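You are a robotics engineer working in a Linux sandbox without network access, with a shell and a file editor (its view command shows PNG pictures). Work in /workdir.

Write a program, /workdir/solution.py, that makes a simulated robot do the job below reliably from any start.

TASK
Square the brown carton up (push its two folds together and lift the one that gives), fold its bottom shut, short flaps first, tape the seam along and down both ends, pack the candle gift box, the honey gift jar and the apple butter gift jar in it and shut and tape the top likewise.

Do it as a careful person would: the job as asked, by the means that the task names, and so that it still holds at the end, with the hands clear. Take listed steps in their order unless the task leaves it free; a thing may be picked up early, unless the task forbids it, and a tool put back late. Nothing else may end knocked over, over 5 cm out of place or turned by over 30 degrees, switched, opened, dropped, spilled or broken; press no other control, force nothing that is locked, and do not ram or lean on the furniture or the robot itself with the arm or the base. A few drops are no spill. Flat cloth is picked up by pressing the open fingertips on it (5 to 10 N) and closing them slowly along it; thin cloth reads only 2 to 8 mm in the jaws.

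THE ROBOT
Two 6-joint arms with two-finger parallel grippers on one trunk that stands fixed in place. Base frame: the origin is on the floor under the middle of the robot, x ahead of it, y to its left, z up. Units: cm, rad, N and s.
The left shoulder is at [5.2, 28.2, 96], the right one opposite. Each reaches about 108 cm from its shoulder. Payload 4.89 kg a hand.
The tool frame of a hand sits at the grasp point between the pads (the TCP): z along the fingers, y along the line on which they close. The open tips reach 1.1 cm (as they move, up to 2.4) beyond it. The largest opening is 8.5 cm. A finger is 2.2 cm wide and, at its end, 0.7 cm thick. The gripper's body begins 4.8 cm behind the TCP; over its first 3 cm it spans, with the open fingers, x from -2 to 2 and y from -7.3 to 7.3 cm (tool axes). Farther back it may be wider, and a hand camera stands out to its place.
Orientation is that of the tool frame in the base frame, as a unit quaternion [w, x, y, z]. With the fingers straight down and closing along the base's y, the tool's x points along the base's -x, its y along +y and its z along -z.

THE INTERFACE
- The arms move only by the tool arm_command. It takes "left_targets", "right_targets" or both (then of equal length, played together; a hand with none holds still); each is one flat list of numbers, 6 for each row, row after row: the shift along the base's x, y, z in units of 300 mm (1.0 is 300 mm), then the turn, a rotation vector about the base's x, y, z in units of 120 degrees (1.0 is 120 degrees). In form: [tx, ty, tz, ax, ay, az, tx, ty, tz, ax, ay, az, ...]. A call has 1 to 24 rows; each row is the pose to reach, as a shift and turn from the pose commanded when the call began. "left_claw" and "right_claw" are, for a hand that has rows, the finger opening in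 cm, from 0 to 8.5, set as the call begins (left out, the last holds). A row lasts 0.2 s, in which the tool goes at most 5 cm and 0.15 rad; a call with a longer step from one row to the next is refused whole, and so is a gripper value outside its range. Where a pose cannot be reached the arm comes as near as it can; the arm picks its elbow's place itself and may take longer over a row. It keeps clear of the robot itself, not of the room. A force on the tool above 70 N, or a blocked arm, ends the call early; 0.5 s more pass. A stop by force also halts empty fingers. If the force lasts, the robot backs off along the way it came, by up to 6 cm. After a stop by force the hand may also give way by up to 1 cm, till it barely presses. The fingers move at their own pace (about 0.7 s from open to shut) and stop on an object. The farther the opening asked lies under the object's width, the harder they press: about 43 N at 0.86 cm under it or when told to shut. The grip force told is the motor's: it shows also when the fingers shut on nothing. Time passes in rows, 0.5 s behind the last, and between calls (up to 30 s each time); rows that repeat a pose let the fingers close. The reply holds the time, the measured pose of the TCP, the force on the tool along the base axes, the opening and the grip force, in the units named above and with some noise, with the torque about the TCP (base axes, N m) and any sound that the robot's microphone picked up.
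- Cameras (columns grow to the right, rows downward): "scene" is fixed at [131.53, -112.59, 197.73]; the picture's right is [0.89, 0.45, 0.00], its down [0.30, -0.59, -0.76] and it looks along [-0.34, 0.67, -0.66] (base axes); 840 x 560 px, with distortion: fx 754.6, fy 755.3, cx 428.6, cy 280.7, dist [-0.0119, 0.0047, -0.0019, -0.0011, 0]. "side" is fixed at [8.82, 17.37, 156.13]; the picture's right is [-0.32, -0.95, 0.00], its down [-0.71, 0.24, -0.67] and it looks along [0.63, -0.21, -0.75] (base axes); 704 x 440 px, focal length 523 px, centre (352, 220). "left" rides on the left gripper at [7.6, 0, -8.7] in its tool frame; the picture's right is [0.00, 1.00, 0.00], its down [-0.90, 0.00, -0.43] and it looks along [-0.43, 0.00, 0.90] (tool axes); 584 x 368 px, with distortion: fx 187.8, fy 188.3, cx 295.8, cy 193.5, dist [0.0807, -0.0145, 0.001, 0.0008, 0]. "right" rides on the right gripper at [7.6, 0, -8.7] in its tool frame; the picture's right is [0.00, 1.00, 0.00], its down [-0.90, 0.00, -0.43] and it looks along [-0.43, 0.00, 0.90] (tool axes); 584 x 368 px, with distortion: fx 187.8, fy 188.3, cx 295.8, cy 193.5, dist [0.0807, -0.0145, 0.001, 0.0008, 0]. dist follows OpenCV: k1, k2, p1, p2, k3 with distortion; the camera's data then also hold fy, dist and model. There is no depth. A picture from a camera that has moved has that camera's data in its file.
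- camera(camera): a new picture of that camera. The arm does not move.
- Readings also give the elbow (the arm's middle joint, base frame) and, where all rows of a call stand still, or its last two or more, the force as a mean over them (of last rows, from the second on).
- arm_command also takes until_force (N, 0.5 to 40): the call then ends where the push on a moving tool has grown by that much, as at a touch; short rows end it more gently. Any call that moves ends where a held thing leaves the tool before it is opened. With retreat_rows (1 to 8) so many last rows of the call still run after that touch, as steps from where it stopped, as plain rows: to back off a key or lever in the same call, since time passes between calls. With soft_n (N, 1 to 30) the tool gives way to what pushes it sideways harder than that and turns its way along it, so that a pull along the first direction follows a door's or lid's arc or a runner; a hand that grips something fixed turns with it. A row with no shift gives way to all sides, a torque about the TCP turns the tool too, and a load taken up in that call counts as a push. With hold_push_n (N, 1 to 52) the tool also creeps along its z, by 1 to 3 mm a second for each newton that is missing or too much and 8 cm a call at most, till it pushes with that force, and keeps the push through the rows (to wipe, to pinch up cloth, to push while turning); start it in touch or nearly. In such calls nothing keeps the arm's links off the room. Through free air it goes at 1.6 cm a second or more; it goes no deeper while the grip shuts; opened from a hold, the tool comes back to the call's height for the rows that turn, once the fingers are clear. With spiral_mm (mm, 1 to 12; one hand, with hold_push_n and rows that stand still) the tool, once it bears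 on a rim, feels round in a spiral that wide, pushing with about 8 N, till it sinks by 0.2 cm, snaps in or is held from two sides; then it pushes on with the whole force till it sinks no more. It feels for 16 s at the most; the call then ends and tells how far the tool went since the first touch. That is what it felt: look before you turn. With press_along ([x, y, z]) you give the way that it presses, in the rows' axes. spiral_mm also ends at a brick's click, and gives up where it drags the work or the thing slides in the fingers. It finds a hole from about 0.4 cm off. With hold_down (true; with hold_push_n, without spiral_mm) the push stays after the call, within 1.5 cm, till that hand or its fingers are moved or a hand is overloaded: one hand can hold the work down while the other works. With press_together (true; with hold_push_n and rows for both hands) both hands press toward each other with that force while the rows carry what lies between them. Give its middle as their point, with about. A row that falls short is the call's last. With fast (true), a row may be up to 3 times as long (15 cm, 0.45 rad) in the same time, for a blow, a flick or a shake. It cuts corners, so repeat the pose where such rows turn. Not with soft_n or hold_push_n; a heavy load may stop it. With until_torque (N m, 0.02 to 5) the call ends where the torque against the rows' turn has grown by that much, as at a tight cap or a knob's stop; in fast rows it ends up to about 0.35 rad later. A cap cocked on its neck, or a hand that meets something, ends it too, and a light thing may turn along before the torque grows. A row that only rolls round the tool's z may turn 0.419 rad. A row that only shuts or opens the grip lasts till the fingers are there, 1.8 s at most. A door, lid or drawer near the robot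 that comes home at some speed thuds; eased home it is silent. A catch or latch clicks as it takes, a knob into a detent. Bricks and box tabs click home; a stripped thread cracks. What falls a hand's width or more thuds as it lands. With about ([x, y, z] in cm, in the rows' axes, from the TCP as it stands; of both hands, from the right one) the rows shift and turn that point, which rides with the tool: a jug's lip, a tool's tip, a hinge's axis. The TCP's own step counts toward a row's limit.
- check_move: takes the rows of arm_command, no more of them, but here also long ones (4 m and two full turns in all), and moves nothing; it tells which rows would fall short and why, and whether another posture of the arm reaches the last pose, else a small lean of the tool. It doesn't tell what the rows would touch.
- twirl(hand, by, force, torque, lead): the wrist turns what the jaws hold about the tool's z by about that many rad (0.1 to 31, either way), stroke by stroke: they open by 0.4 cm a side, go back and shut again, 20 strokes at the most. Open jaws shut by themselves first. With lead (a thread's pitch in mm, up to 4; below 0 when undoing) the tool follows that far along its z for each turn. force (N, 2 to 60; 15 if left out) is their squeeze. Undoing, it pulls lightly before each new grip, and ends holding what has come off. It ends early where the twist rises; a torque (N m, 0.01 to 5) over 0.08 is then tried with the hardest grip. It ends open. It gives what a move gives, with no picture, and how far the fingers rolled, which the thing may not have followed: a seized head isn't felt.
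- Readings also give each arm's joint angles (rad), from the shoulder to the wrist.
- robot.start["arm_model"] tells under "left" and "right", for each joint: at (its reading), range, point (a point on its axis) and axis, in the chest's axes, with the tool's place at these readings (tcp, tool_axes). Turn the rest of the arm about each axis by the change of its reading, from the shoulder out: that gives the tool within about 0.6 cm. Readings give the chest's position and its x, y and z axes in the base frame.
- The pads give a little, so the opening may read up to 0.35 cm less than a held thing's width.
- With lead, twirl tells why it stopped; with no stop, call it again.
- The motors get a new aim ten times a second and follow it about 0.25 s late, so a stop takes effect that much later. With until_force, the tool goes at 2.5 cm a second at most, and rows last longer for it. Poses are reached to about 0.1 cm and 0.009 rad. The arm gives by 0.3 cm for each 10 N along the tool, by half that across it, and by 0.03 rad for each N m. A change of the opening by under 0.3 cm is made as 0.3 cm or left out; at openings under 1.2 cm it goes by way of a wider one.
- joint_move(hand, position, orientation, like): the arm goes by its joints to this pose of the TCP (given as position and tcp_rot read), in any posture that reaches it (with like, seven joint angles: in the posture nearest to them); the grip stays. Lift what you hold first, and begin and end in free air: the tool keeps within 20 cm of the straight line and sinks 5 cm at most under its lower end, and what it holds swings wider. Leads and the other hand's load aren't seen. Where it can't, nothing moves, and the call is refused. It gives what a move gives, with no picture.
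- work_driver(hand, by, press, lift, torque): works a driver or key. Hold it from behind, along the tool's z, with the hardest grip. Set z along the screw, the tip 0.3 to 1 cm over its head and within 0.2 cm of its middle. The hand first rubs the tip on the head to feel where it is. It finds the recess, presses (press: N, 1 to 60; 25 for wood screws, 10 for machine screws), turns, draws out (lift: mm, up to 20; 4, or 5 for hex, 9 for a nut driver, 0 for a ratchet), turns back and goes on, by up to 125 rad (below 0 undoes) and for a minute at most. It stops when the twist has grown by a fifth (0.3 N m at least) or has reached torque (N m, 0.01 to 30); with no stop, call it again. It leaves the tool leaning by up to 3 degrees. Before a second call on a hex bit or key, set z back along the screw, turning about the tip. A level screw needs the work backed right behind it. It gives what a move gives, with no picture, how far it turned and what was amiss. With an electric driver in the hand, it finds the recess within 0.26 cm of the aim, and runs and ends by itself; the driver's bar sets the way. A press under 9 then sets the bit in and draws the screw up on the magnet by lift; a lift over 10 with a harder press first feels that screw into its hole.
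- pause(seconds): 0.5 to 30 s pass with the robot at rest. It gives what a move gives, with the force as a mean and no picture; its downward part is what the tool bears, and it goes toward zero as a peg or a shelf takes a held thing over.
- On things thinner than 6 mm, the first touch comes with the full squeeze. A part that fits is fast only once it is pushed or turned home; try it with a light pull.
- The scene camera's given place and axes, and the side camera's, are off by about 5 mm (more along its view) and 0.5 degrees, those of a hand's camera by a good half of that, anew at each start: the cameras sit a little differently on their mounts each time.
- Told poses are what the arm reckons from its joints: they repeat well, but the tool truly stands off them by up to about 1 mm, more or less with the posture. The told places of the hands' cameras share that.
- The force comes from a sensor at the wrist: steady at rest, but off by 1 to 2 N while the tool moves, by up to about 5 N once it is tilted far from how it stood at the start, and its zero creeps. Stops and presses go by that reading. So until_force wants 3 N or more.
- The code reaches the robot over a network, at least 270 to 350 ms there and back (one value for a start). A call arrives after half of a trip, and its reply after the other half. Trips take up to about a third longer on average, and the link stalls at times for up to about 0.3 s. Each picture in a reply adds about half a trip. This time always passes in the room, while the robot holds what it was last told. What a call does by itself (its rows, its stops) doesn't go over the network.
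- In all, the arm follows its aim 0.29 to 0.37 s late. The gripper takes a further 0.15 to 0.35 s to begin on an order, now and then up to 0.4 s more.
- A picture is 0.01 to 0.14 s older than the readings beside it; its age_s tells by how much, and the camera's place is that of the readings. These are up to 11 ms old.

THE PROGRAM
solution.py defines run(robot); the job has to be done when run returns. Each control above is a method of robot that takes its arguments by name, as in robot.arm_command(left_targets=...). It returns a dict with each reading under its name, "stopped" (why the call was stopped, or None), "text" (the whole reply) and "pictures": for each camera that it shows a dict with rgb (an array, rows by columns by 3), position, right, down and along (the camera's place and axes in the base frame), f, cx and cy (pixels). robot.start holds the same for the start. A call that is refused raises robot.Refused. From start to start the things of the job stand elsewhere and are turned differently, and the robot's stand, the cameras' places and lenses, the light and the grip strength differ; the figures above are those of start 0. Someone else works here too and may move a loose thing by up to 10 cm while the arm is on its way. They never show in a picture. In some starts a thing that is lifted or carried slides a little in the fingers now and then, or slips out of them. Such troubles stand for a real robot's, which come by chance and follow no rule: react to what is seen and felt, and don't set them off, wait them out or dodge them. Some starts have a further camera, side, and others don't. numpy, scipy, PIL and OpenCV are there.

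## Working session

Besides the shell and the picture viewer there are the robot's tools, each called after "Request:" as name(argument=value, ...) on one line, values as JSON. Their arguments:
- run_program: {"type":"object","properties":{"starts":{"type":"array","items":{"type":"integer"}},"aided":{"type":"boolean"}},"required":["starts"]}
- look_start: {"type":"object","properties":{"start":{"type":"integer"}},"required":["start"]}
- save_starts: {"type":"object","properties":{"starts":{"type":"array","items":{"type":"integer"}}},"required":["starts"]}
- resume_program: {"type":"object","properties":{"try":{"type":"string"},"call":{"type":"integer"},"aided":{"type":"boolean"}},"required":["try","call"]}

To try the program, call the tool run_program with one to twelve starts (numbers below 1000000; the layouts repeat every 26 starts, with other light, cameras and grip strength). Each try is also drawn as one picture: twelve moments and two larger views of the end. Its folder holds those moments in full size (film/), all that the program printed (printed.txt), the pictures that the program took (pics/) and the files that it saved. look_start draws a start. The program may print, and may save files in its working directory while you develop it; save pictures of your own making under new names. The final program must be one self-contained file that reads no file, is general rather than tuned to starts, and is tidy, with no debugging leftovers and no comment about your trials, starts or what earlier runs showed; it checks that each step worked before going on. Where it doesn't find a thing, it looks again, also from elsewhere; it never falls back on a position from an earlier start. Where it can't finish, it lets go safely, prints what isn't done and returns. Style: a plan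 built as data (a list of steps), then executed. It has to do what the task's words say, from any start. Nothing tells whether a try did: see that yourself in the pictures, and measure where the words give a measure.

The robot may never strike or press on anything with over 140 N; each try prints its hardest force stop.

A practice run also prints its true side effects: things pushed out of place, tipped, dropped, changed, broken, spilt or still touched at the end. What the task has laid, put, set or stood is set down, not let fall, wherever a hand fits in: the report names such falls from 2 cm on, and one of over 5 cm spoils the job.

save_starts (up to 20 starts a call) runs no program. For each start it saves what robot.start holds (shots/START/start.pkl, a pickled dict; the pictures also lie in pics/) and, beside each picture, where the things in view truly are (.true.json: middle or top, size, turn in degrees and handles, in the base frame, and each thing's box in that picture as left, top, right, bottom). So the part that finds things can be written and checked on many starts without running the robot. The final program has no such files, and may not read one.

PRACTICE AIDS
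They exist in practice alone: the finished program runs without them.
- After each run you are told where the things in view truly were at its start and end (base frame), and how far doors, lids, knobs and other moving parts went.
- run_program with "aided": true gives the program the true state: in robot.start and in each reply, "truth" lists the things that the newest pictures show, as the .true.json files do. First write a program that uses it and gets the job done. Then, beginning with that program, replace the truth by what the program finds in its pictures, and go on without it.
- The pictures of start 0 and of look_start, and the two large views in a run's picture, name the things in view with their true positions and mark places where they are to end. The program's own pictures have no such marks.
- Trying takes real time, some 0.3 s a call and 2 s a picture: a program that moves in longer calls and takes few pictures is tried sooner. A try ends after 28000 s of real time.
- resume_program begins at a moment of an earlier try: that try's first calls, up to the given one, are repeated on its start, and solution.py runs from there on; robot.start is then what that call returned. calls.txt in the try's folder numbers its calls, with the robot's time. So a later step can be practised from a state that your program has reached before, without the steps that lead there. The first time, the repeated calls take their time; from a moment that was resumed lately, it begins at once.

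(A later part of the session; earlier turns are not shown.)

```bash
cd /workdir/src; cat 8b_gun*; cd ../dev; ls; cat b.sh s.sh lg.sh f.sh p.sh x2.py
```

```text
# ---------------------------------------------------------------- handling the tape gun

def over_grip(grip):
    return moved(grip, UP * 9 - grip.R[:, 2] * 3)


def camera_over(R):
    return R @ np.diag([-1.0, -1.0, 1.0])


def tipping_poses(kind, spot):
    """Shut fingertips coming down beside the hub of a gun on edge, then pushing it on and upward, as it tilts."""
    side = 1 if kind is GUN_ON_ROLL else -1
    points = [spot.at(ROLL[0], side * beside, height) for beside, height in ((8, 19), (8, 8.3), (4, 8.3), (0, 10.4), (-5, 10.4))]
    for tilt in range(0, 51, 5):
        R = leaning(outward('right', points[1]), tilt)
        poses = [Pose(point - R[:, 2] * tip_reach(0), R) for point in points]
        if room('right', *poses) > 2.5:
            break
    return poses


def flipping_poses(spot):
    """The hand on the end of the handle: raising it until the gun hangs, and, rolled over, laying it down again."""
    up = [Pose(spot.at(u, 0, z), camera_over(leaning(spot.u, tilt))) for u, z, tilt in ((-3, 3.3, 45), (-1, 14, 45), (9, 31, 50))]
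    down = [Pose(spot.at(u, 0, z), leaning(spot.u, tilt))
            for u, z, tilt in ((9, 31, 50), (11, 29.5, 62), (3, 20, 50), (-1.5, 12, 40), (-3, 3.6, 30))]
    return up, down


def gun_stations(kind, spot):
    """What the right hand has to reach in order to take the gun, or to right it, where it lies."""
    if kind is GUN:
        return [Station({'right': pose}) for pose in (gun_grip_pose(spot), over_grip(gun_grip_pose(spot)))]
    if kind is GUN_PLATE_UP:
        up, down = flipping_poses(spot)
        swung = [(0, beside, 18, 6.0) for beside in (-14, 14)]
        return [Station({'right': pose}) for pose in (up[0], up[-1], down[1], down[-1])] + [Station({'right': down[0]}, swung)]
    return [Station({'right': pose}) for pose in tipping_poses(kind, spot)[1::3]]


def drag_points(kind, spot):
    """Points on top of the gun by which it can be dragged: the end of the handle, the roll, its near rim, the roller."""
    if kind is GUN_ON_ROLL or kind is GUN_ON_ROLLER:
        return [vec(-4, 0, 3.2)]
    mirror = vec(1, 1 if kind is GUN else -1, 1)
    roll = ROLL * mirror + UP * 5.3
    return [vec(-5, 0, 4.6), roll, roll - 4.5 * spot.axes @ outward('right', spot.world(roll)), ROLLER * mirror + UP * 5.8]


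def dragged(spot, point, way, length):
    """Where the gun comes to lie when a point of it is drawn along a heading."""
    lever, yaw = 0.8 * (point[:2] - (11, 0)), spot.yaw
    for _ in range(length):
        yaw += math.degrees((lever[0] * sin(way - yaw) - lever[1] * cos(way - yaw)) / (25 + lever @ lever))
    return Spot(*(spot.world(point) + heading(way) * length)[:2], yaw).step(*-point[:2])


def slid_grip(slide):
    """The hand in the gun's frame after the roll has shifted by slide[:3] and the gun has pitched about it."""
    R = spin(vec(0, 1, 0), 5 * slide[3])
    return Pose(ROLL + R @ (GUN_GRIP.p - ROLL) - slide[:3], R @ GUN_GRIP.R)


class TapeGun:
    """Fetches the tape gun with the right hand however it lies, follows it in the fingers, and puts it back."""
    AROUND = (GUN.name,)

    def __init__(self, arms, eyes, planner):
        self.arms, self.eyes, self.planner, self.bench = arms, eyes, planner, planner.bench
        self.home, self.grip, self.first_sight, self.slide = None, GUN_GRIP, np.zeros(4), np.zeros(4)

    def look(self):
        return self.eyes.inspect(lambda match: {'right': overlook('right', match.spot.at(8), 28)}, *GUNS)

    def ease(self, kind, spot):
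        """The room that the hand has to take or right the gun at a spot."""
        return self.planner.margins(gun_stations(kind, spot), ('table', GUN.name)).min()

    def finger_on(self, point):
        """Shut fingertips on a point, as upright and as far beyond it as they can reach, with the room that they have."""
        choices = []
        for beyond, tilt, turn in itertools.product((0.5, 0.1, -0.3), range(20, 71, 3), (-9, 9, -14, 14)):
            way = spin(UP, turn) @ outward('right', point)
            pose = touching(point + way * (1.1 * cos(tilt) + beyond), UP, camera_over(leaning(way, tilt)), 0)
            choices.append((min(room('right', pose), 1.2) + 0.5 * beyond, pose))
        return max(choices, key=lambda choice: choice[0])[1]

    def best_drag(self, kind, spot):
        """The fingers' pose, the shift and the spot after it, for the drag that leaves the gun easiest to handle."""
        def clearance(place):
            return min(self.planner.support(place.step(8), 12, 3), self.bench.headroom(carpet(place.step(9), 16, 6), self.AROUND + ('table',)))

        def finger_room(pose):
            return self.planner.margins([Station({'right': pose})], self.AROUND + ('table',))[0]

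        choices = []
        for rank, point in enumerate(drag_points(kind, spot)):
            finger = self.finger_on(spot.world(point))
            for way, length in itertools.product(range(0, 360, 15), (4, 8, 13, 19)) if finger_room(finger) > 0.1 else ():
                after, shift = dragged(spot, point, way, length), heading(way) * length
                lack = (min(clearance(after) - 3, 0) + min(finger_room(moved(finger, shift)) - 0.5, 0)
                        + min(clearance(dragged(spot, point, way, length // 2)) - min(clearance(spot), 0), 0))
                choices.append((min(self.ease(kind, after), 4) + 3 * lack - 0.05 * length - 0.3 * rank, finger, shift, after))
        if not choices:
            raise Trouble('the tape gun is out of reach')
        return max(choices, key=lambda choice: choice[0])[1:]

    def drag(self, kind, spot):
        finger, shift, after = self.best_drag(kind, spot)
        self.arms.travel({'right': moved(finger, UP * 4 - finger.R[:, 2] * 4)}, {'right': 0})
        self.arms.move({'right': moved(finger, UP * 2)}, step=1.5)
        if self.arms.feel('right', -UP * 4, force=6)[2] > finger.p[2] - 1.5:
            self.arms.shift('right', -UP * 0.4)
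            self.arms.shift('right', shift, step=0.6)
            self.eyes.expect(kind, after)
        self.arms.shift('right', UP * 6 - finger.R[:, 2] * 2, step=1.5)

    def tip(self, kind, spot):
        """Pushes a gun that stands on edge over onto its side plate."""
        above, beside, *through = tipping_poses(kind, spot)
        self.arms.travel({'right': above}, {'right': 0})
        self.arms.approach({'right': beside})
        self.arms.move(*({'right': pose} for pose in through), step=0.5, until=12)
        self.arms.shift('right', UP * 8)
        self.eyes.expect(GUN, Spot(*(spot.p + unit(through[0].p - beside.p) * 8)[:2], spot.yaw))

    def close_on(self, kind, grip, opening, load):
        self.arms.move({'right': moved(grip, UP * 4 - grip.R[:, 2] * 3)}, claws={'right': 6})
        self.arms.approach({'right': grip})
        self.arms.grip('right', kind, opening, 2.2, load)

    def flip(self, spot):
        """Turns over a gun that lies plate up. Held lightly by the end of its handle, it pivots in the fingers."""
        spot = self.eyes.inspect(lambda match: {'right': over_grip(gun_grip_pose(match.spot))}, GUN_PLATE_UP, tolerance=2.0).spot
        up, down = flipping_poses(spot)
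        self.close_on(GUN_PLATE_UP, up[0], 1.7, ())
        try:
            self.arms.move(*({'right': pose} for pose in up[1:]), step=1.0, turn=0.05)
            self.arms.swing('right', down[0], 1.7, turn=0.08)
            self.arms.move(*({'right': pose} for pose in down[1:]), step=0.7, turn=0.05)
        finally:
            self.arms.release('right', 6)
        self.arms.shift('right', UP * 8 - spot.u * 4)
        self.eyes.expect(GUN, spot)

    def make_ready(self, needed=1.0):
        """Rights the gun and drags it until the hand has the needed room at its handle."""
        for _ in range(12):
            kind, spot = self.look()[:2]
            ease = self.ease(kind, spot)
            if kind is GUN and ease > needed:
                return
            self.arms.travel({'left': aside('left')})
            if ease <= 1.0:
                self.drag(kind, spot)
            elif kind is GUN_PLATE_UP:
                self.flip(spot)
            else:
                self.tip(kind, spot)
        raise Trouble('the tape gun does not come to lie where it can be taken')

    def sight(self):
        """How the gun sits in the fingers by the hand's camera, in the terms of slid_grip."""
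        hand, view = self.arms.pose('right'), self.eyes.take('right')[0]
        parts = (HUB, TAPE, Part(HANDLE.look, np.maximum(HANDLE.points, (2, -9, -9))))

        def misfit(slide):
            grip = slid_grip(slide)
            shape = [Part(part.look, hand.p + (part.points - grip.p) @ grip.R @ hand.R.T) for part in parts]
            return -sum(float((mask * votes).sum()) for mask, votes in view.outline(shape))

        slide = np.zeros(4)
        for size in (1.0, 0.3):
            options = {'initial_simplex': slide + size * np.eye(5, 4, -1), 'xatol': 0.01, 'fatol': 1.0}
            slide = minimize(misfit, slide, method='Nelder-Mead', options=options).x
        return slide

    def follow(self):
        """Takes note if the gun has slid in the fingers. Tells whether they still hold it well enough for work."""
        slide = self.sight() - self.first_sight
        if np.abs(slide - self.slide).max() > 0.4:
            before, after = slid_grip(self.slide), slid_grip(slide)
            self.slide, self.grip = slide, Pose(self.grip.p + after.p - before.p, after.R)
            self.arms.load['right'] = gun_load(self.grip)
        along, beside, high = self.grip.p - GUN_GRIP.p
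        return -4.5 < along < 2 and abs(beside) < 0.8 and abs(high) < 1.0 and abs(5 * slide[3]) < 12

    def take(self):
        self.make_ready()
        spot = self.eyes.inspect(lambda match: {'right': over_grip(gun_grip_pose(match.spot))}, GUN, tolerance=2.0).spot
        self.close_on(GUN, gun_grip_pose(spot), 0, gun_load(GUN_GRIP))
        self.grip, self.first_sight, self.slide = GUN_GRIP, self.sight(), np.zeros(4)
        if not self.home or not self.in_the_way():
            self.home = spot
        self.arms.shift('right', UP * 4, step=1.5)

    def put_back(self):
        arms = self.arms
        if arms.held['right'] is GUN:
            arms.travel({'right': moved(gun_grip_pose(self.home, self.grip), UP * 5)})
            self.follow()
            grip = gun_grip_pose(self.home, self.grip)
            arms.move({'right': moved(grip, UP * 2.5)}, step=1.0)
            arms.feel('right', -UP * 4.5, force=3.5)
            arms.release('right', 6)
            arms.shift('right', UP * 6 - grip.R[:, 2] * 4)
            self.eyes.expect(GUN, self.home)

    def astray(self):
        return GUN.name not in self.bench.things

    def in_the_way(self):
        return np.linalg.norm((extent(self.eyes.known[GUN.name]) - self.planner.work.p)[:, :2], axis=1).min() < 27

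    def clear_away(self):
        """Finds the gun if it has slipped from the hand, and takes it away if it lies near the carton."""
        if self.astray():
            self.eyes.hunt(*GUNS)
        if self.home and self.in_the_way():
            self.take()
            self.put_back()

    def tidy(self):
        self.clear_away()
        self.make_ready(-math.inf)


# ---------------------------------------------------------------- taping

class Taper:
    """Lays a strip of tape over the carton's seam."""
    PRESS, TAB, WAITING = 6.5, 5.4, END + 13

    def __init__(self, arms, eyes, carton, gun):
        self.arms, self.eyes, self.carton, self.gun = arms, eyes, carton, gun

    def at(self, spot, *place):
        return {'right': roller_pose(spot, *place, self.gun.grip)}

    def check_hold(self):
        if not self.gun.follow():
            raise Slipped('the tape gun has slid too far in the fingers')

    def gauge(self, spot):
        """Touches the table with the roller, to learn how far it stands from the hand."""
        self.arms.travel(self.at(spot, self.WAITING, 5, 90, 0, 0))
        self.check_hold()
        self.arms.move(self.at(spot, self.WAITING, 2, 90, 0, 0), step=1.5)
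        early = self.arms.feel('right', -UP * 4, force=3.5)[2] - self.at(spot, self.WAITING, 0, 90, 0, 0)['right'].p[2]
        self.gun.grip = moved(self.gun.grip, vec(-early, 0, 0))
        self.arms.shift('right', UP * 3)

    def shut_flaps(self, spot, hinge):
        self.arms.travel({'left': moved(straddle(spot, hinge, 30)[0], UP * 5)}, {'left': 8.5})
        for angle in (30, 40, 47, 55, 65, 80, 90):
            pose, opening = straddle(spot, hinge, angle)
            self.arms.move({'left': pose}, step=0.4, claws={'left': opening})

    def roll(self, spot, track, facing, rest, press):
        """Rolls along a face through (u, z, lean), adjusting the press to the force felt. Tells the last press."""
        normal = spot.u * cos(facing) + UP * sin(facing)
        for u, z, lean in track:
            self.arms.move(self.at(spot, u, z, facing, press, lean), step=0.6, turn=0.08)
            press = float(np.clip(press + 0.5 * (self.PRESS - (self.arms.force('right') - rest) @ normal), -10, 30))
        return press

    def up_far_end(self, spot, top):
        """Sets the tape on the far end and rolls it up onto the top. Tells the force of the hanging gun."""
        arms, at, low = self.arms, partial(self.at, spot), top - self.TAB
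        arms.move(at(END + 2.5, low, 0, 0, 0), step=2.0)
        self.check_hold()
        arms.move(at(END + 2.5, low, 0, 0, 0))
        rest = arms.force('right')
        far = END + (arms.feel('right', -spot.u * 4.5, force=3) - at(END, low, 0, 0, 0)['right'].p) @ spot.u
        self.check_hold()
        arms.shift('left', -UP * 0.6, step=0.3)
        self.roll(spot, [(far, z, 0) for z in (low, low, top - 4.3, top - 2.5, top - 1)], 0, rest, self.PRESS)
        arms.move(*(at(far - 0.45 + 0.45 * cos(facing), top - 0.45 + 0.45 * sin(facing), facing, self.PRESS, 0)
                    for facing in range(15, 91, 15)), step=0.25)
        return rest

    def along_seam(self, spot, top, rest):
        """Rolls along the top. Half way, once the tape holds the flaps, the left hand makes room and pins the carton."""
        arms, pin = self.arms, pin_pose(spot, top)
        press = self.roll(spot, [(u, top, 0) for u in (10, 8.5, 6, 3)], 90, rest, self.PRESS + 3)
        arms.shift('left', UP * 3, step=0.5)
        arms.shift('left', spot.v * 10 - spot.u * 8 + UP * 3)
        arms.swing('left', moved(pin, spot.v * 6 - spot.u * 5 + UP * 4), 0)
        arms.move({'left': moved(pin, UP * 1.5)})
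        arms.move({'left': moved(pin, -UP * 0.9)}, step=0.3)
        self.roll(spot, [(u, top, lean) for u, lean in ((0, 8), (-3, 17), (-6, 25), (-8.5, 31), (-10.6, 35))], 90, rest, press)

    def down_near_end(self, spot, top, rest):
        """Takes the roller round the near edge without a load, rolls down, and tilts the gun until its blade cuts."""
        arms, at, near = self.arms, partial(self.at, spot), -END - 0.25
        arms.move(*(at(near + 0.2 + 0.2 * cos(facing), top - 0.1 + 0.2 * sin(facing), facing, 0, lean)
                    for facing, lean in ((90, 38), (120, 44), (150, 50), (180, 56))), step=0.4)
        for _ in range(5):
            arms.move(at(near, top - 1.1, 180, 0, 56), step=0.4)
            if (arms.force('right') - rest)[2] < 8:
                break
            near -= 0.35
            arms.move(at(near + 0.35, top, 180, 0, 56), at(near, top, 180, 0, 56), step=0.4)
        track = [(near + 0.45, top - down, 56) for down in (1.4, 1.4, 2.4, 3.5, 4.6, self.TAB)]
        press = self.roll(spot, track, 180, arms.force('right'), self.PRESS)
        arms.heard = ''
        for lean in (52, 48, 46, *range(44, 37, -1)):
            arms.move(at(*track[-1][:2], 180, press - 3, lean), step=0.4)
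            if 'snap' in arms.heard:
                break
        arms.shift('right', -spot.u * (4 if 'snap' in arms.heard else 14), step=1.0)

    def lay_strip(self, kind, spot, hinge):
        arms, at, top = self.arms, partial(self.at, spot), hinge + 0.4
        self.gauge(spot)
        self.shut_flaps(spot, hinge)
        rest = self.up_far_end(spot, top)
        self.along_seam(spot, top, rest)
        self.down_near_end(spot, top, rest)
        self.eyes.expect(kind, spot, (90, 90, 90, 90))
        arms.shift('left', UP * 4, step=1.0)
        arms.shift('left', spot.v * 12 + UP * 6)
        arms.move(at(-END - 4, top + 5, 180, 0, 42), at(END + 4, top + 5, 90, 0, 0), at(self.WAITING, top - 2, 90, 0, 0),
                  at(self.WAITING, 5, 90, 0, 0), step=2.0)

    def tape(self, kind, hinge):
        if self.gun.astray():
            self.carton.look(kind)
        self.gun.clear_away()
        spot = self.carton.settle(kind).spot
        if self.eyes.sees_tape(spot, hinge + 0.4):
            return
        self.gun.take()
        if not self.eyes.inspect(lambda match: {'left': watch_poses(match)['left']}, kind).spot.near(spot, 1.5, 3):
            raise Trouble('the carton has moved')
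        self.lay_strip(kind, spot, hinge)
        self.gun.put_back()
        if not self.eyes.sees_tape(self.carton.look(kind).spot, hinge + 0.4):
            raise Trouble('the tape does not run along the seam and down both ends')


b.sh
col.py
crop.py
d1.py
dbg.py
e1.py
e10.py
e11.py
e12.py
e13.py
e14.py
e15.py
e16.py
e17.py
e18.py
e19.py
e2.py
e20.py
e21.py
e22.py
e23.py
e24.py
e3.py
e4.py
e5.py
e6.py
e7.py
e8.py
e9.py
ed.py
f.sh
fl.py
geo.py
gun.py
gunlist.py
kin.py
lg.sh
lib.sh
mk.sh
ortho_all.py
p.sh
rig.py
s.sh
sheet.py
spy.py
st.py
t.py
tab.py
x1.py
x2.py
#!/bin/bash
# b.sh ['{opt}' [experiment file]] -> solution.py with spy (dev); b.sh final -> plain
cd /workdir; cat src/[0-9]*.py > tmp/sol.py; cat tmp/sol.py > solution.py
if [ "$1" != final ]; then echo "OPT = ${1:-{\}}" >> solution.py; cat dev/spy.py >> solution.py; fi
if [ -n "$2" ]; then cat dev/$2 >> solution.py; fi
python3 -c "import ast;ast.parse(open('/workdir/solution.py').read())"
#!/bin/bash
# s.sh n: troubles of the newest n runs
/workdir/dev/lg.sh $1 '^[^ =]|!!|force|seek' | grep -v "seek 10 " | cut -c1-${2:-150} | sed -e 's/The carton is packed and taped./OK/' | awk '/^##/{printf "\n%s ",$2; next}{printf "| %s ",$0}' | sed -e 's/  */ /g'; echo
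#!/bin/bash
# lg.sh [n] [grep pattern]: logs of the newest n runs
for d in $(ls -d /workdir/runs/*/ | tail -${1:-1}); do echo "## $(basename $d)"; grep -E "${2:-.}" $d/log.txt | cut -c1-200; done
#!/bin/bash
# f.sh run from to
d=$(ls -d /workdir/runs/${1/last/}*/ | tail -1)
awk -v a=$2 -v b=$3 '$1>=a && $1<=b' $d/forces.txt | sed -e 's/  */ /g' -e 's/\[ /[/g' -e 's/stopped in row/STOP/' -e 's/_run_code\.//' | cut -c1-${4:-150}
#!/bin/bash
# p.sh run fromcall tocall [scale cols]: pictures by the spy's call numbers -> tmp/a.png
cd /workdir/tmp; python3 t6.py "$@"

def drop_in(job, action, share):
    arms, mv = job.arms, Arms.move
    def move(s, *st, **k):
        if s.held['right'] and 'right' in st[0]:
            Arms.move = mv
            last = s.aim['right']; rows = []
            for q in st:
                rows += between(last, q['right'], rows_needed(last, q['right'], 1.5, 0.06)); last = q['right']
            n = max(1, int(len(rows) * share))
            s.play({'right': rows[:n]})
            s.held['right'], s.load['right'] = None, ()
            s.play({'right': (rows[n:] + [rows[-1]] * 4)[:4]}, {'right': 6})
            print('   DROP', CLOCK[1], job.planner.work.local(s.aim['right'].p).round(0))
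            s.lost[GUN.name] = 'right', Spot(*s.aim['right'].p[:2]).p
            raise Slipped('dropped')
        return mv(s, *st, **k)
    Arms.move = move
    action()

def experiment(job):
    arms, gun, taper, kind = job.arms, job.gun, job.taper, OPT.get('kind', BOTTOM_UP)
    top = (BOTTOM_HINGE if kind is BOTTOM_UP else TOP_HINGE) + 0.4
    for where, share in OPT['drops'] + [(None, 0)]:
        for tries in range(3):
            try:
                if gun.astray(): job.carton.look(kind)
                gun.clear_away()
                spot = job.carton.settle(kind).spot
                gun.take()
                print('-- taken', CLOCK[1], 't %.0f' % CLOCK[0], 'next', where, share)
                at = partial(taper.at, spot)
                arms.travel({'left': watch_poses(job.eyes.known['carton'])['left'] if where in ('out', 'up', 'back') else Pose(spot.at(-5, 19, top + 11), pin_pose(spot, top).R)})
                if where is None: gun.put_back(); return
                if where == 'out': drop_in(job, lambda: arms.travel(at(taper.WAITING, 5, 90, 0, 0)), share)
                arms.travel(at(taper.WAITING, 5, 90, 0, 0))
                if where == 'back': drop_in(job, gun.put_back, share)
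                if where == 'up': drop_in(job, lambda: arms.move(at(END + 2.5, top - 5.4, 0, 0, 0)), share)
                way = [at(-END - 4, top + 5, 180, 0, 42), at(END + 4, top + 5, 90, 0, 0), at(taper.WAITING, top - 2, 90, 0, 0)]
                arms.move(*way[::-1], at(-END - 4, top - 5.4, 180, 0, 42))
                drop_in(job, lambda: arms.move(*way), share)
            except Trouble as t:
                print('trouble:', t); job.let_go()
                if str(t) == 'dropped': break
        else:
            return
```

```bash
cd /workdir; ls runs | tail -5; d=$(ls -d runs/060*); ls $d; cut -c1-170 $d/log.txt | tail -90; cat dev/spy.py; cat tmp/t6.py tmp/off.py
```

```text
056_start25
057_start20
058_start20
059_start16
060_start16
calls.txt
film
film.png
forces.txt
log.txt
pics
printed.txt
solution.py
truth.jsonl
   see 214 botup 66.8 -6.6 -43 [89, 71, 88, 88] s1041.59  [-999, -999, -999, -999]
   see 216 gun 96.4 -36.7 58  s141.33 
   see 219 gun 96.4 -36.3 59  s129.20 
-- taken 224 t 598 next up 0.5
   DROP 230 [19.  1. 33.]
trouble: dropped
   see 234 botup 61.6 -1.7 -36 [89, 75, 88, 80] s954.76  [-999, -999, -999, -999]
   see 237 botup 61.4 -1.4 -36 [89, 78, 86, 85] s1003.50  [-999, -999, -999, -999]
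   see 239 gun-roll 92.2 -31.1 129  s121.44 
   seek 239 tape gun True
   see 241 gun-roll 92.4 -31.5 129  s190.52 
   do 242 tip
   see 249 gun 101.7 -24.7 108  s120.58 
   see 251 gun 101.7 -24.7 108  s129.66 
   do 252 drag
   see 262 gun 90.0 -33.7 57  s145.11 
   see 264 gun 89.9 -33.4 58  s128.99 
   see 279 botup 61.4 -1.4 -36 [89, 78, 88, 88] s1006.04  [-999, -999, -999, -999]
   see 288 botup 66.4 -6.9 -45 [70, 66, 88, 88] s1014.46  [-999, -999, -999, -999]
   see 290 gun 96.3 -36.5 58  s142.61 
   see 293 gun 96.2 -36.1 58  s127.39 
-- taken 298 t 793 next cut 0.08
   DROP 307 [-27.  -0.  41.]
trouble: dropped
   see 313 botup 71.5 -11.8 -42 [77, 78, 80, 88] s1102.26  [-999, -999, -999, -999]
   see 316 botup 71.5 -12.0 -41 [85, 72, 80, 88] s1095.88  [-999, -999, -999, -999]
   !! 317 hunt.travel ['right hand out of reach, approached as far as the arm can: row 17 (row 17: the arm would meet the other arm; s']
   force 317 hunt.travel 51
trouble: a pose was out of reach
   force 318 let_go.back_off 62
   see 321 botup 71.5 -12.0 -40 [78, 78, 80, 72] s1148.57  [-999, -999, -999, -999]
   seek 327 tape gun False
   see 333 gun-plate 59.3 2.9 -8  s176.81 
   seek 333 tape gun True
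   see 335 gun-roller 59.9 2.7 162  s51.67 
   seek 335 tape gun True
   see 337 gun-roller 58.8 2.8 164  s147.88 
   do 338 tip
   seek 345 tape gun False
   seek 351 tape gun False
   see 357 gun-plate 57.5 -4.4 25  s131.73 
   seek 357 tape gun True
   see 359 gun-plate 60.6 -3.6 31  s37.25 
   see 361 gun-roll 55.6 -5.2 -21  s128.81 
   see 363 gun-roll 48.4 -14.1 -0  s57.24 
trouble: the tape gun is not to be seen as it should be
   see 366 gun-roll 62.7 -6.0 -36  s81.58 
   see 368 gun-roller 75.3 -1.0 -37  s62.14 
   see 370 gun-roll 90.0 6.0 -48  s62.55 
   see 372 gun 107.5 5.8 23  s55.85 
trouble: the tape gun is not to be seen as it should be
Not done: lay the carton on its side; stand it on its bottom; spread the long top flaps; pack the candle gift box; pack the honey gift jar; pack the apple butter gift jar


# ======== development only
import json, traceback, time as _time, builtins
_log = open('log.txt', 'w')
def print(*a):
    _log.write(' '.join(str(x) for x in a) + '\n'); _log.flush()
TRUTH = {}; NOW = set(); CLOCK = [0, 0]
OPT = globals().get('OPT', {})
class Spy:
    def __init__(s, robot):
        s.r = robot; s.Refused = robot.Refused; s.start = dict(robot.start); s.note(robot.start)
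        if OPT.get('noside', True): s.start['pictures'] = {k: v for k, v in s.start['pictures'].items() if k != 'side'}
        s.tl = open('truth.jsonl', 'w'); s.fl = open('forces.txt', 'w')
    def note(s, r):
        t = r.get('truth')
        if t:
            NOW.clear()
            for k in (t['things'] if isinstance(t, dict) else t): TRUTH[k['name']] = k; NOW.add(k['name'])
        CLOCK[0] = r.get('t', CLOCK[0])
    def __getattr__(s, name):
        def call(**kw):
            CLOCK[1] += 1
            r = getattr(s.r, name)(**kw); s.note(r)
            if name == 'camera':
                s.tl.write(json.dumps([CLOCK[1], kw['camera'], r.get('truth')]) + '\n'); s.tl.flush()
            else:
                who = [f.name for f in traceback.extract_stack() if f.name not in ('call', 'play', 'move', 'run', 'attempt', '<module>', 'wrapped', 'shift')][-2:]
                s.fl.write('%d %.0f %s ' % (CLOCK[1], r['t'], '.'.join(who)) + ' '.join('%s %s F%s w%.1f g%.0f' % (h[0], np.round(JOB.planner.work.local(vec(*r[h + '_position'])) if JOB.planner.work else r[h + '_position'], 1), np.round((JOB.planner.work.axes if JOB.planner.work else np.eye(3)) @ r[h + '_contact_force']).astype(int), r[h + '_grip_width'], r[h + '_grip_force']) for h in HANDS) + ' ' + str(r['stopped'] or '')[:60] + ' '.join(re.findall(r'heard:.*', r['text'])) + '\n'); s.fl.flush()
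                extra = [l for l in r['text'].split('\n') if 'out of reach' in l or 'thud' in l or 'snap' in l]
                if r['stopped'] and 'changed' not in r['stopped']: extra.append(r['stopped'])
                if r['stopped'] and 'left the tool' in r['stopped']: extra = ['SLIP z %.0f %.0f' % (r['left_position'][2] - 74, r['right_position'][2] - 74)] + extra[:-1]
                if extra and extra != ['heard: snap']: print('   !!', CLOCK[1], '.'.join(who), [e[:110] for e in extra])
                big = max(norm(r[h + '_contact_force']) for h in HANDS)
                if big > 30 and 'open_up' not in who: print('   force', CLOCK[1], '.'.join(who), round(big))
            return r
        return call
def tflaps(side):
    return [round(TRUTH.get('brown carton %s %s flap' % (s, side), {}).get('now', -999)) for s in ('left', 'right', 'front', 'back')]
def carton_truth(kind):
    c = TRUTH.get('brown carton')
    if not c: return None
    sp = Spot(*c['centre'][:2], c['yaw'])
    if kind is FLAT: return sp.step(7.5)
    if kind is TUBE: return sp
    b = TRUTH.get('brown carton back wall'); l = TRUTH.get('brown carton left wall'); r = TRUTH.get('brown carton right wall')
    for a, bb, along in ((l, r, 0), (c, b, 90)):
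        if a and bb and a['name'] in NOW and bb['name'] in NOW and not (along and kind is LYING):
            d = vec(*bb['centre']) - a['centre']
            return Spot(*((vec(*bb['centre']) + a['centre']) / 2)[:2], bearing(d) + along)
def err(m):
    t = None
    if m.kind.name == 'carton': t = carton_truth(m.kind)
    elif m.kind.name == GUN.name and 'red tape gun' in NOW:
        g = TRUTH['red tape gun']; t = Spot(*g['handles'][0][:2], g['yaw'])
    elif m.kind.name in TRUTH: t = Spot(*TRUTH[m.kind.name]['centre'][:2], TRUTH[m.kind.name]['yaw'])
    e = '' if t is None else 'err %.1f %.1f %.0f' % (*m.spot.local(t.p)[:2], wrap(t.yaw - m.spot.yaw, 180) if m.kind.period else 0)
    if m.kind.name == GUN.name and t: e += ' tilt %s' % g.get('tilt')
    if m.kind is TUBE: e += ' wall %s' % TRUTH.get('brown carton right wall', {}).get('now')
    if m.kind is BOTTOM_UP or m.kind is UPRIGHT: e += ' %s' % tflaps('bottom' if m.kind is BOTTOM_UP else 'top')
    return e
KN = {id(FLAT): 'flat', id(TUBE): 'tube', id(LYING): 'lying', id(BOTTOM_UP): 'botup', id(UPRIGHT): 'upright', id(GUN): 'gun', id(GUN_PLATE_UP): 'gun-plate', id(GUN_ON_ROLL): 'gun-roll', id(GUN_ON_ROLLER): 'gun-roller'}
def show(m): return '%s %.1f %.1f %.0f %s s%.2f%s %s' % (KN.get(id(m.kind), m.kind.name[:6]), *m.spot.p[:2], wrap(m.spot.yaw), [round(x) for x in m.extras] or '', m.score, '' if m.sound else '!', err(m))
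_keep = Eyes.keep
def keep(s, m):
    if m.sound: print('   see', CLOCK[1], show(m))
    _keep(s, m)
Eyes.keep = keep
_seek = Eyes.seek
def seek(s, views, *kinds):
    ok = _seek(s, views, *kinds)
    if not ok or len(s.known) == 5: print('   seek', CLOCK[1], kinds[0].name, ok)
    return ok
Eyes.seek = seek
_follow = TapeGun.follow
def follow(s):
    ok = _follow(s)
    if s.slide.any() or not ok: print('   hold', CLOCK[1], (s.grip.p - GUN_GRIP.p).round(1), 'pitch %.1f' % (5 * s.slide[3]), ok)
    return ok
TapeGun.follow = follow
for _n in ('drag', 'tip', 'flip'):
    def _w(name, f):
        def wrapped(s, *a):
            print('   do', CLOCK[1], name); return f(s, *a)
        setattr(TapeGun, name, wrapped)
    _w(_n, getattr(TapeGun, _n))
_choose = Planner.choose
def choose(s):
    try: _choose(s)
    finally: print('   square %.0f %.0f %.0f m%.1f work %.0f %.0f %.0f m%.1f' % (*s.square.p[:2], s.square.yaw, s.squaring_margins(s.square).min(), *s.work.p[:2], s.work.yaw, s.making_margins(s.work).min()))
Planner.choose = choose
_attempt = Job.attempt
def attempt(s, step):
    print('==', step.what, 'call', CLOCK[1], 't %.0f' % CLOCK[0])
    if OPT.get('until') == step.what: return False
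    return _attempt(s, step)
Job.attempt = attempt
_init = Job.__init__
def init(s, robot):
    global JOB
    JOB = s; _init(s, robot)
Job.__init__ = init
_run = run
def run(robot):
    try: _run(Spy(robot))
    except Exception: print(traceback.format_exc()[-700:])
import pickle, glob
def _kinds(): return [k for k in globals().values() if isinstance(k, Kind)]
def _sp(s): return s and (s.p[0], s.p[1], s.yaw)
def _ps(t): return t and Spot(*t)
def dump(j, what):
    ks = _kinds(); p = j.planner
    pickle.dump(dict(what=what, bench={k: v for k, v in j.bench.__dict__.items() if k != 'roofs'}, known={n: ([k is m.kind for k in ks].index(True), _sp(m.spot), m.extras) for n, m in j.eyes.known.items()},
                     plan=(_sp(p.square), _sp(p.work), p.busy), home=_sp(j.gun.home), origin=_sp(getattr(j.gun, 'origin', None)), packed=j.gifts.packed), open('state_%d.pkl' % CLOCK[1], 'wb'))
def restore(j):
    t, c = OPT['resume']; ks = _kinds()
    c0, f = max((n, f) for f in glob.glob('/workdir/runs/%s*/state_*.pkl' % t) for n in [int(f.split('_')[-1][:-4])] if n <= OPT.get('state', c))
    d = pickle.load(open(f, 'rb'))
    j.bench.__dict__.update(d['bench']); CLOCK[1] = c
    for n, (k, s, e) in d['known'].items(): j.eyes.known[n] = Match(ks[k], _ps(s), e, 0, False)
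    j.planner.square, j.planner.work, j.planner.busy = _ps(d['plan'][0]), _ps(d['plan'][1]), d['plan'][2]
    j.gun.home = _ps(d['home']); j.gifts.packed = d['packed']
    if OPT.get('dropped'): j.gun.home = j.gun.home or j.eyes.spot(GUN); j.bench.note(GUN.name, None); j.arms.lost[GUN.name] = 'right', Spot(*j.arms.aim['right'].p[:2]).p
    return d['what']
_attempt2 = Job.attempt
def attempt2(s, step):
    if OPT.get('resume'):
        if 'what' not in OPT: OPT['what'] = restore(s)
        if step.what != OPT['what']: return True
        del OPT['resume']
        if 'experiment' in globals(): experiment(s); return False
    dump(s, step.what)
    return _attempt2(s, step)
Job.attempt = attempt2
from off import *
r=sys.argv[1]; lo,hi=int(sys.argv[2]),int(sys.argv[3]); sc=float(sys.argv[4]) if len(sys.argv)>4 else 0.8; cols=int(sys.argv[5]) if len(sys.argv)>5 else 3
ims=[]
for f,c in zip(picfiles(r)[-len(calls(r)):],calls(r)):
    if lo<=c[0]<=hi:
        im=cv2.imread(f); im=cv2.resize(im,(int(584*sc),int(368*sc)),interpolation=cv2.INTER_AREA if sc<1 else cv2.INTER_CUBIC)
        cv2.putText(im,'%d %s'%(c[0],c[1]),(5,18),0,0.6,(0,255,255),2); ims.append(im)
while len(ims)%cols: ims.append(ims[0]*0)
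cv2.imwrite('a.png',np.vstack([np.hstack(ims[i:i+cols]) for i in range(0,len(ims),cols)]))
from sol import *
import pickle,json,glob,os,sys,time
from PIL import Image
import sol
KS=[k for k in vars(sol).values() if isinstance(k,Kind)]
def rundir(r): return sorted(glob.glob('/workdir/runs/%s*'%r))[-1]
def state(r,c=None):
    fs=sorted(glob.glob(rundir(r)+'/state_*.pkl'),key=lambda f:int(f.split('_')[-1][:-4]))
    f=fs[-1] if c is None else rundir(r)+'/state_%d.pkl'%c
    d=pickle.load(open(f,'rb')); b=Bench(); b.__dict__.update(d['bench'])
    e=Eyes.__new__(Eyes); e.bench=b; e.known={n:Match(KS[k],Spot(*s),x,0,False) for n,(k,s,x) in d['known'].items()}
    p=Planner(e,b)
    if d['plan'][0]: p.square,p.work,p.busy=Spot(*d['plan'][0]),Spot(*d['plan'][1]),d['plan'][2]
    return b,e,p
def picfiles(r):
    return sorted((f for f in glob.glob(rundir(r)+'/pics/*.png') if not os.path.basename(f).startswith('000')),key=lambda f:int(os.path.basename(f).split('_')[0]))
def calls(r): return [json.loads(l) for l in open(rundir(r)+'/truth.jsonl')]
def pic(f):
    d=json.load(open(f[:-4]+'.json')); d['rgb']=np.array(Image.open(f).convert('RGB')); return d
def views(r,b,lo,hi=None):
    """views by the spy's call numbers"""
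    out=[]
    for f,c in zip(picfiles(r)[-len(calls(r)):],calls(r)):
        if lo<=c[0]<=(hi or lo):
            v=View(pic(f),b,1.0 if c[1] in HANDS else 0.3); v.file=f; v.truth=c[2]; out.append(v)
    return out
def sh(m): return '%s %.1f %.1f %.0f %s s%.2f%s'%(m.kind.name[:6],*m.spot.p[:2],wrap(m.spot.yaw),[round(x) for x in m.extras],m.score,'' if m.sound else '!')
```

```bash
cd /workdir; dev/p.sh 060 313 337 0.8 3
```

```text
(no output)
```

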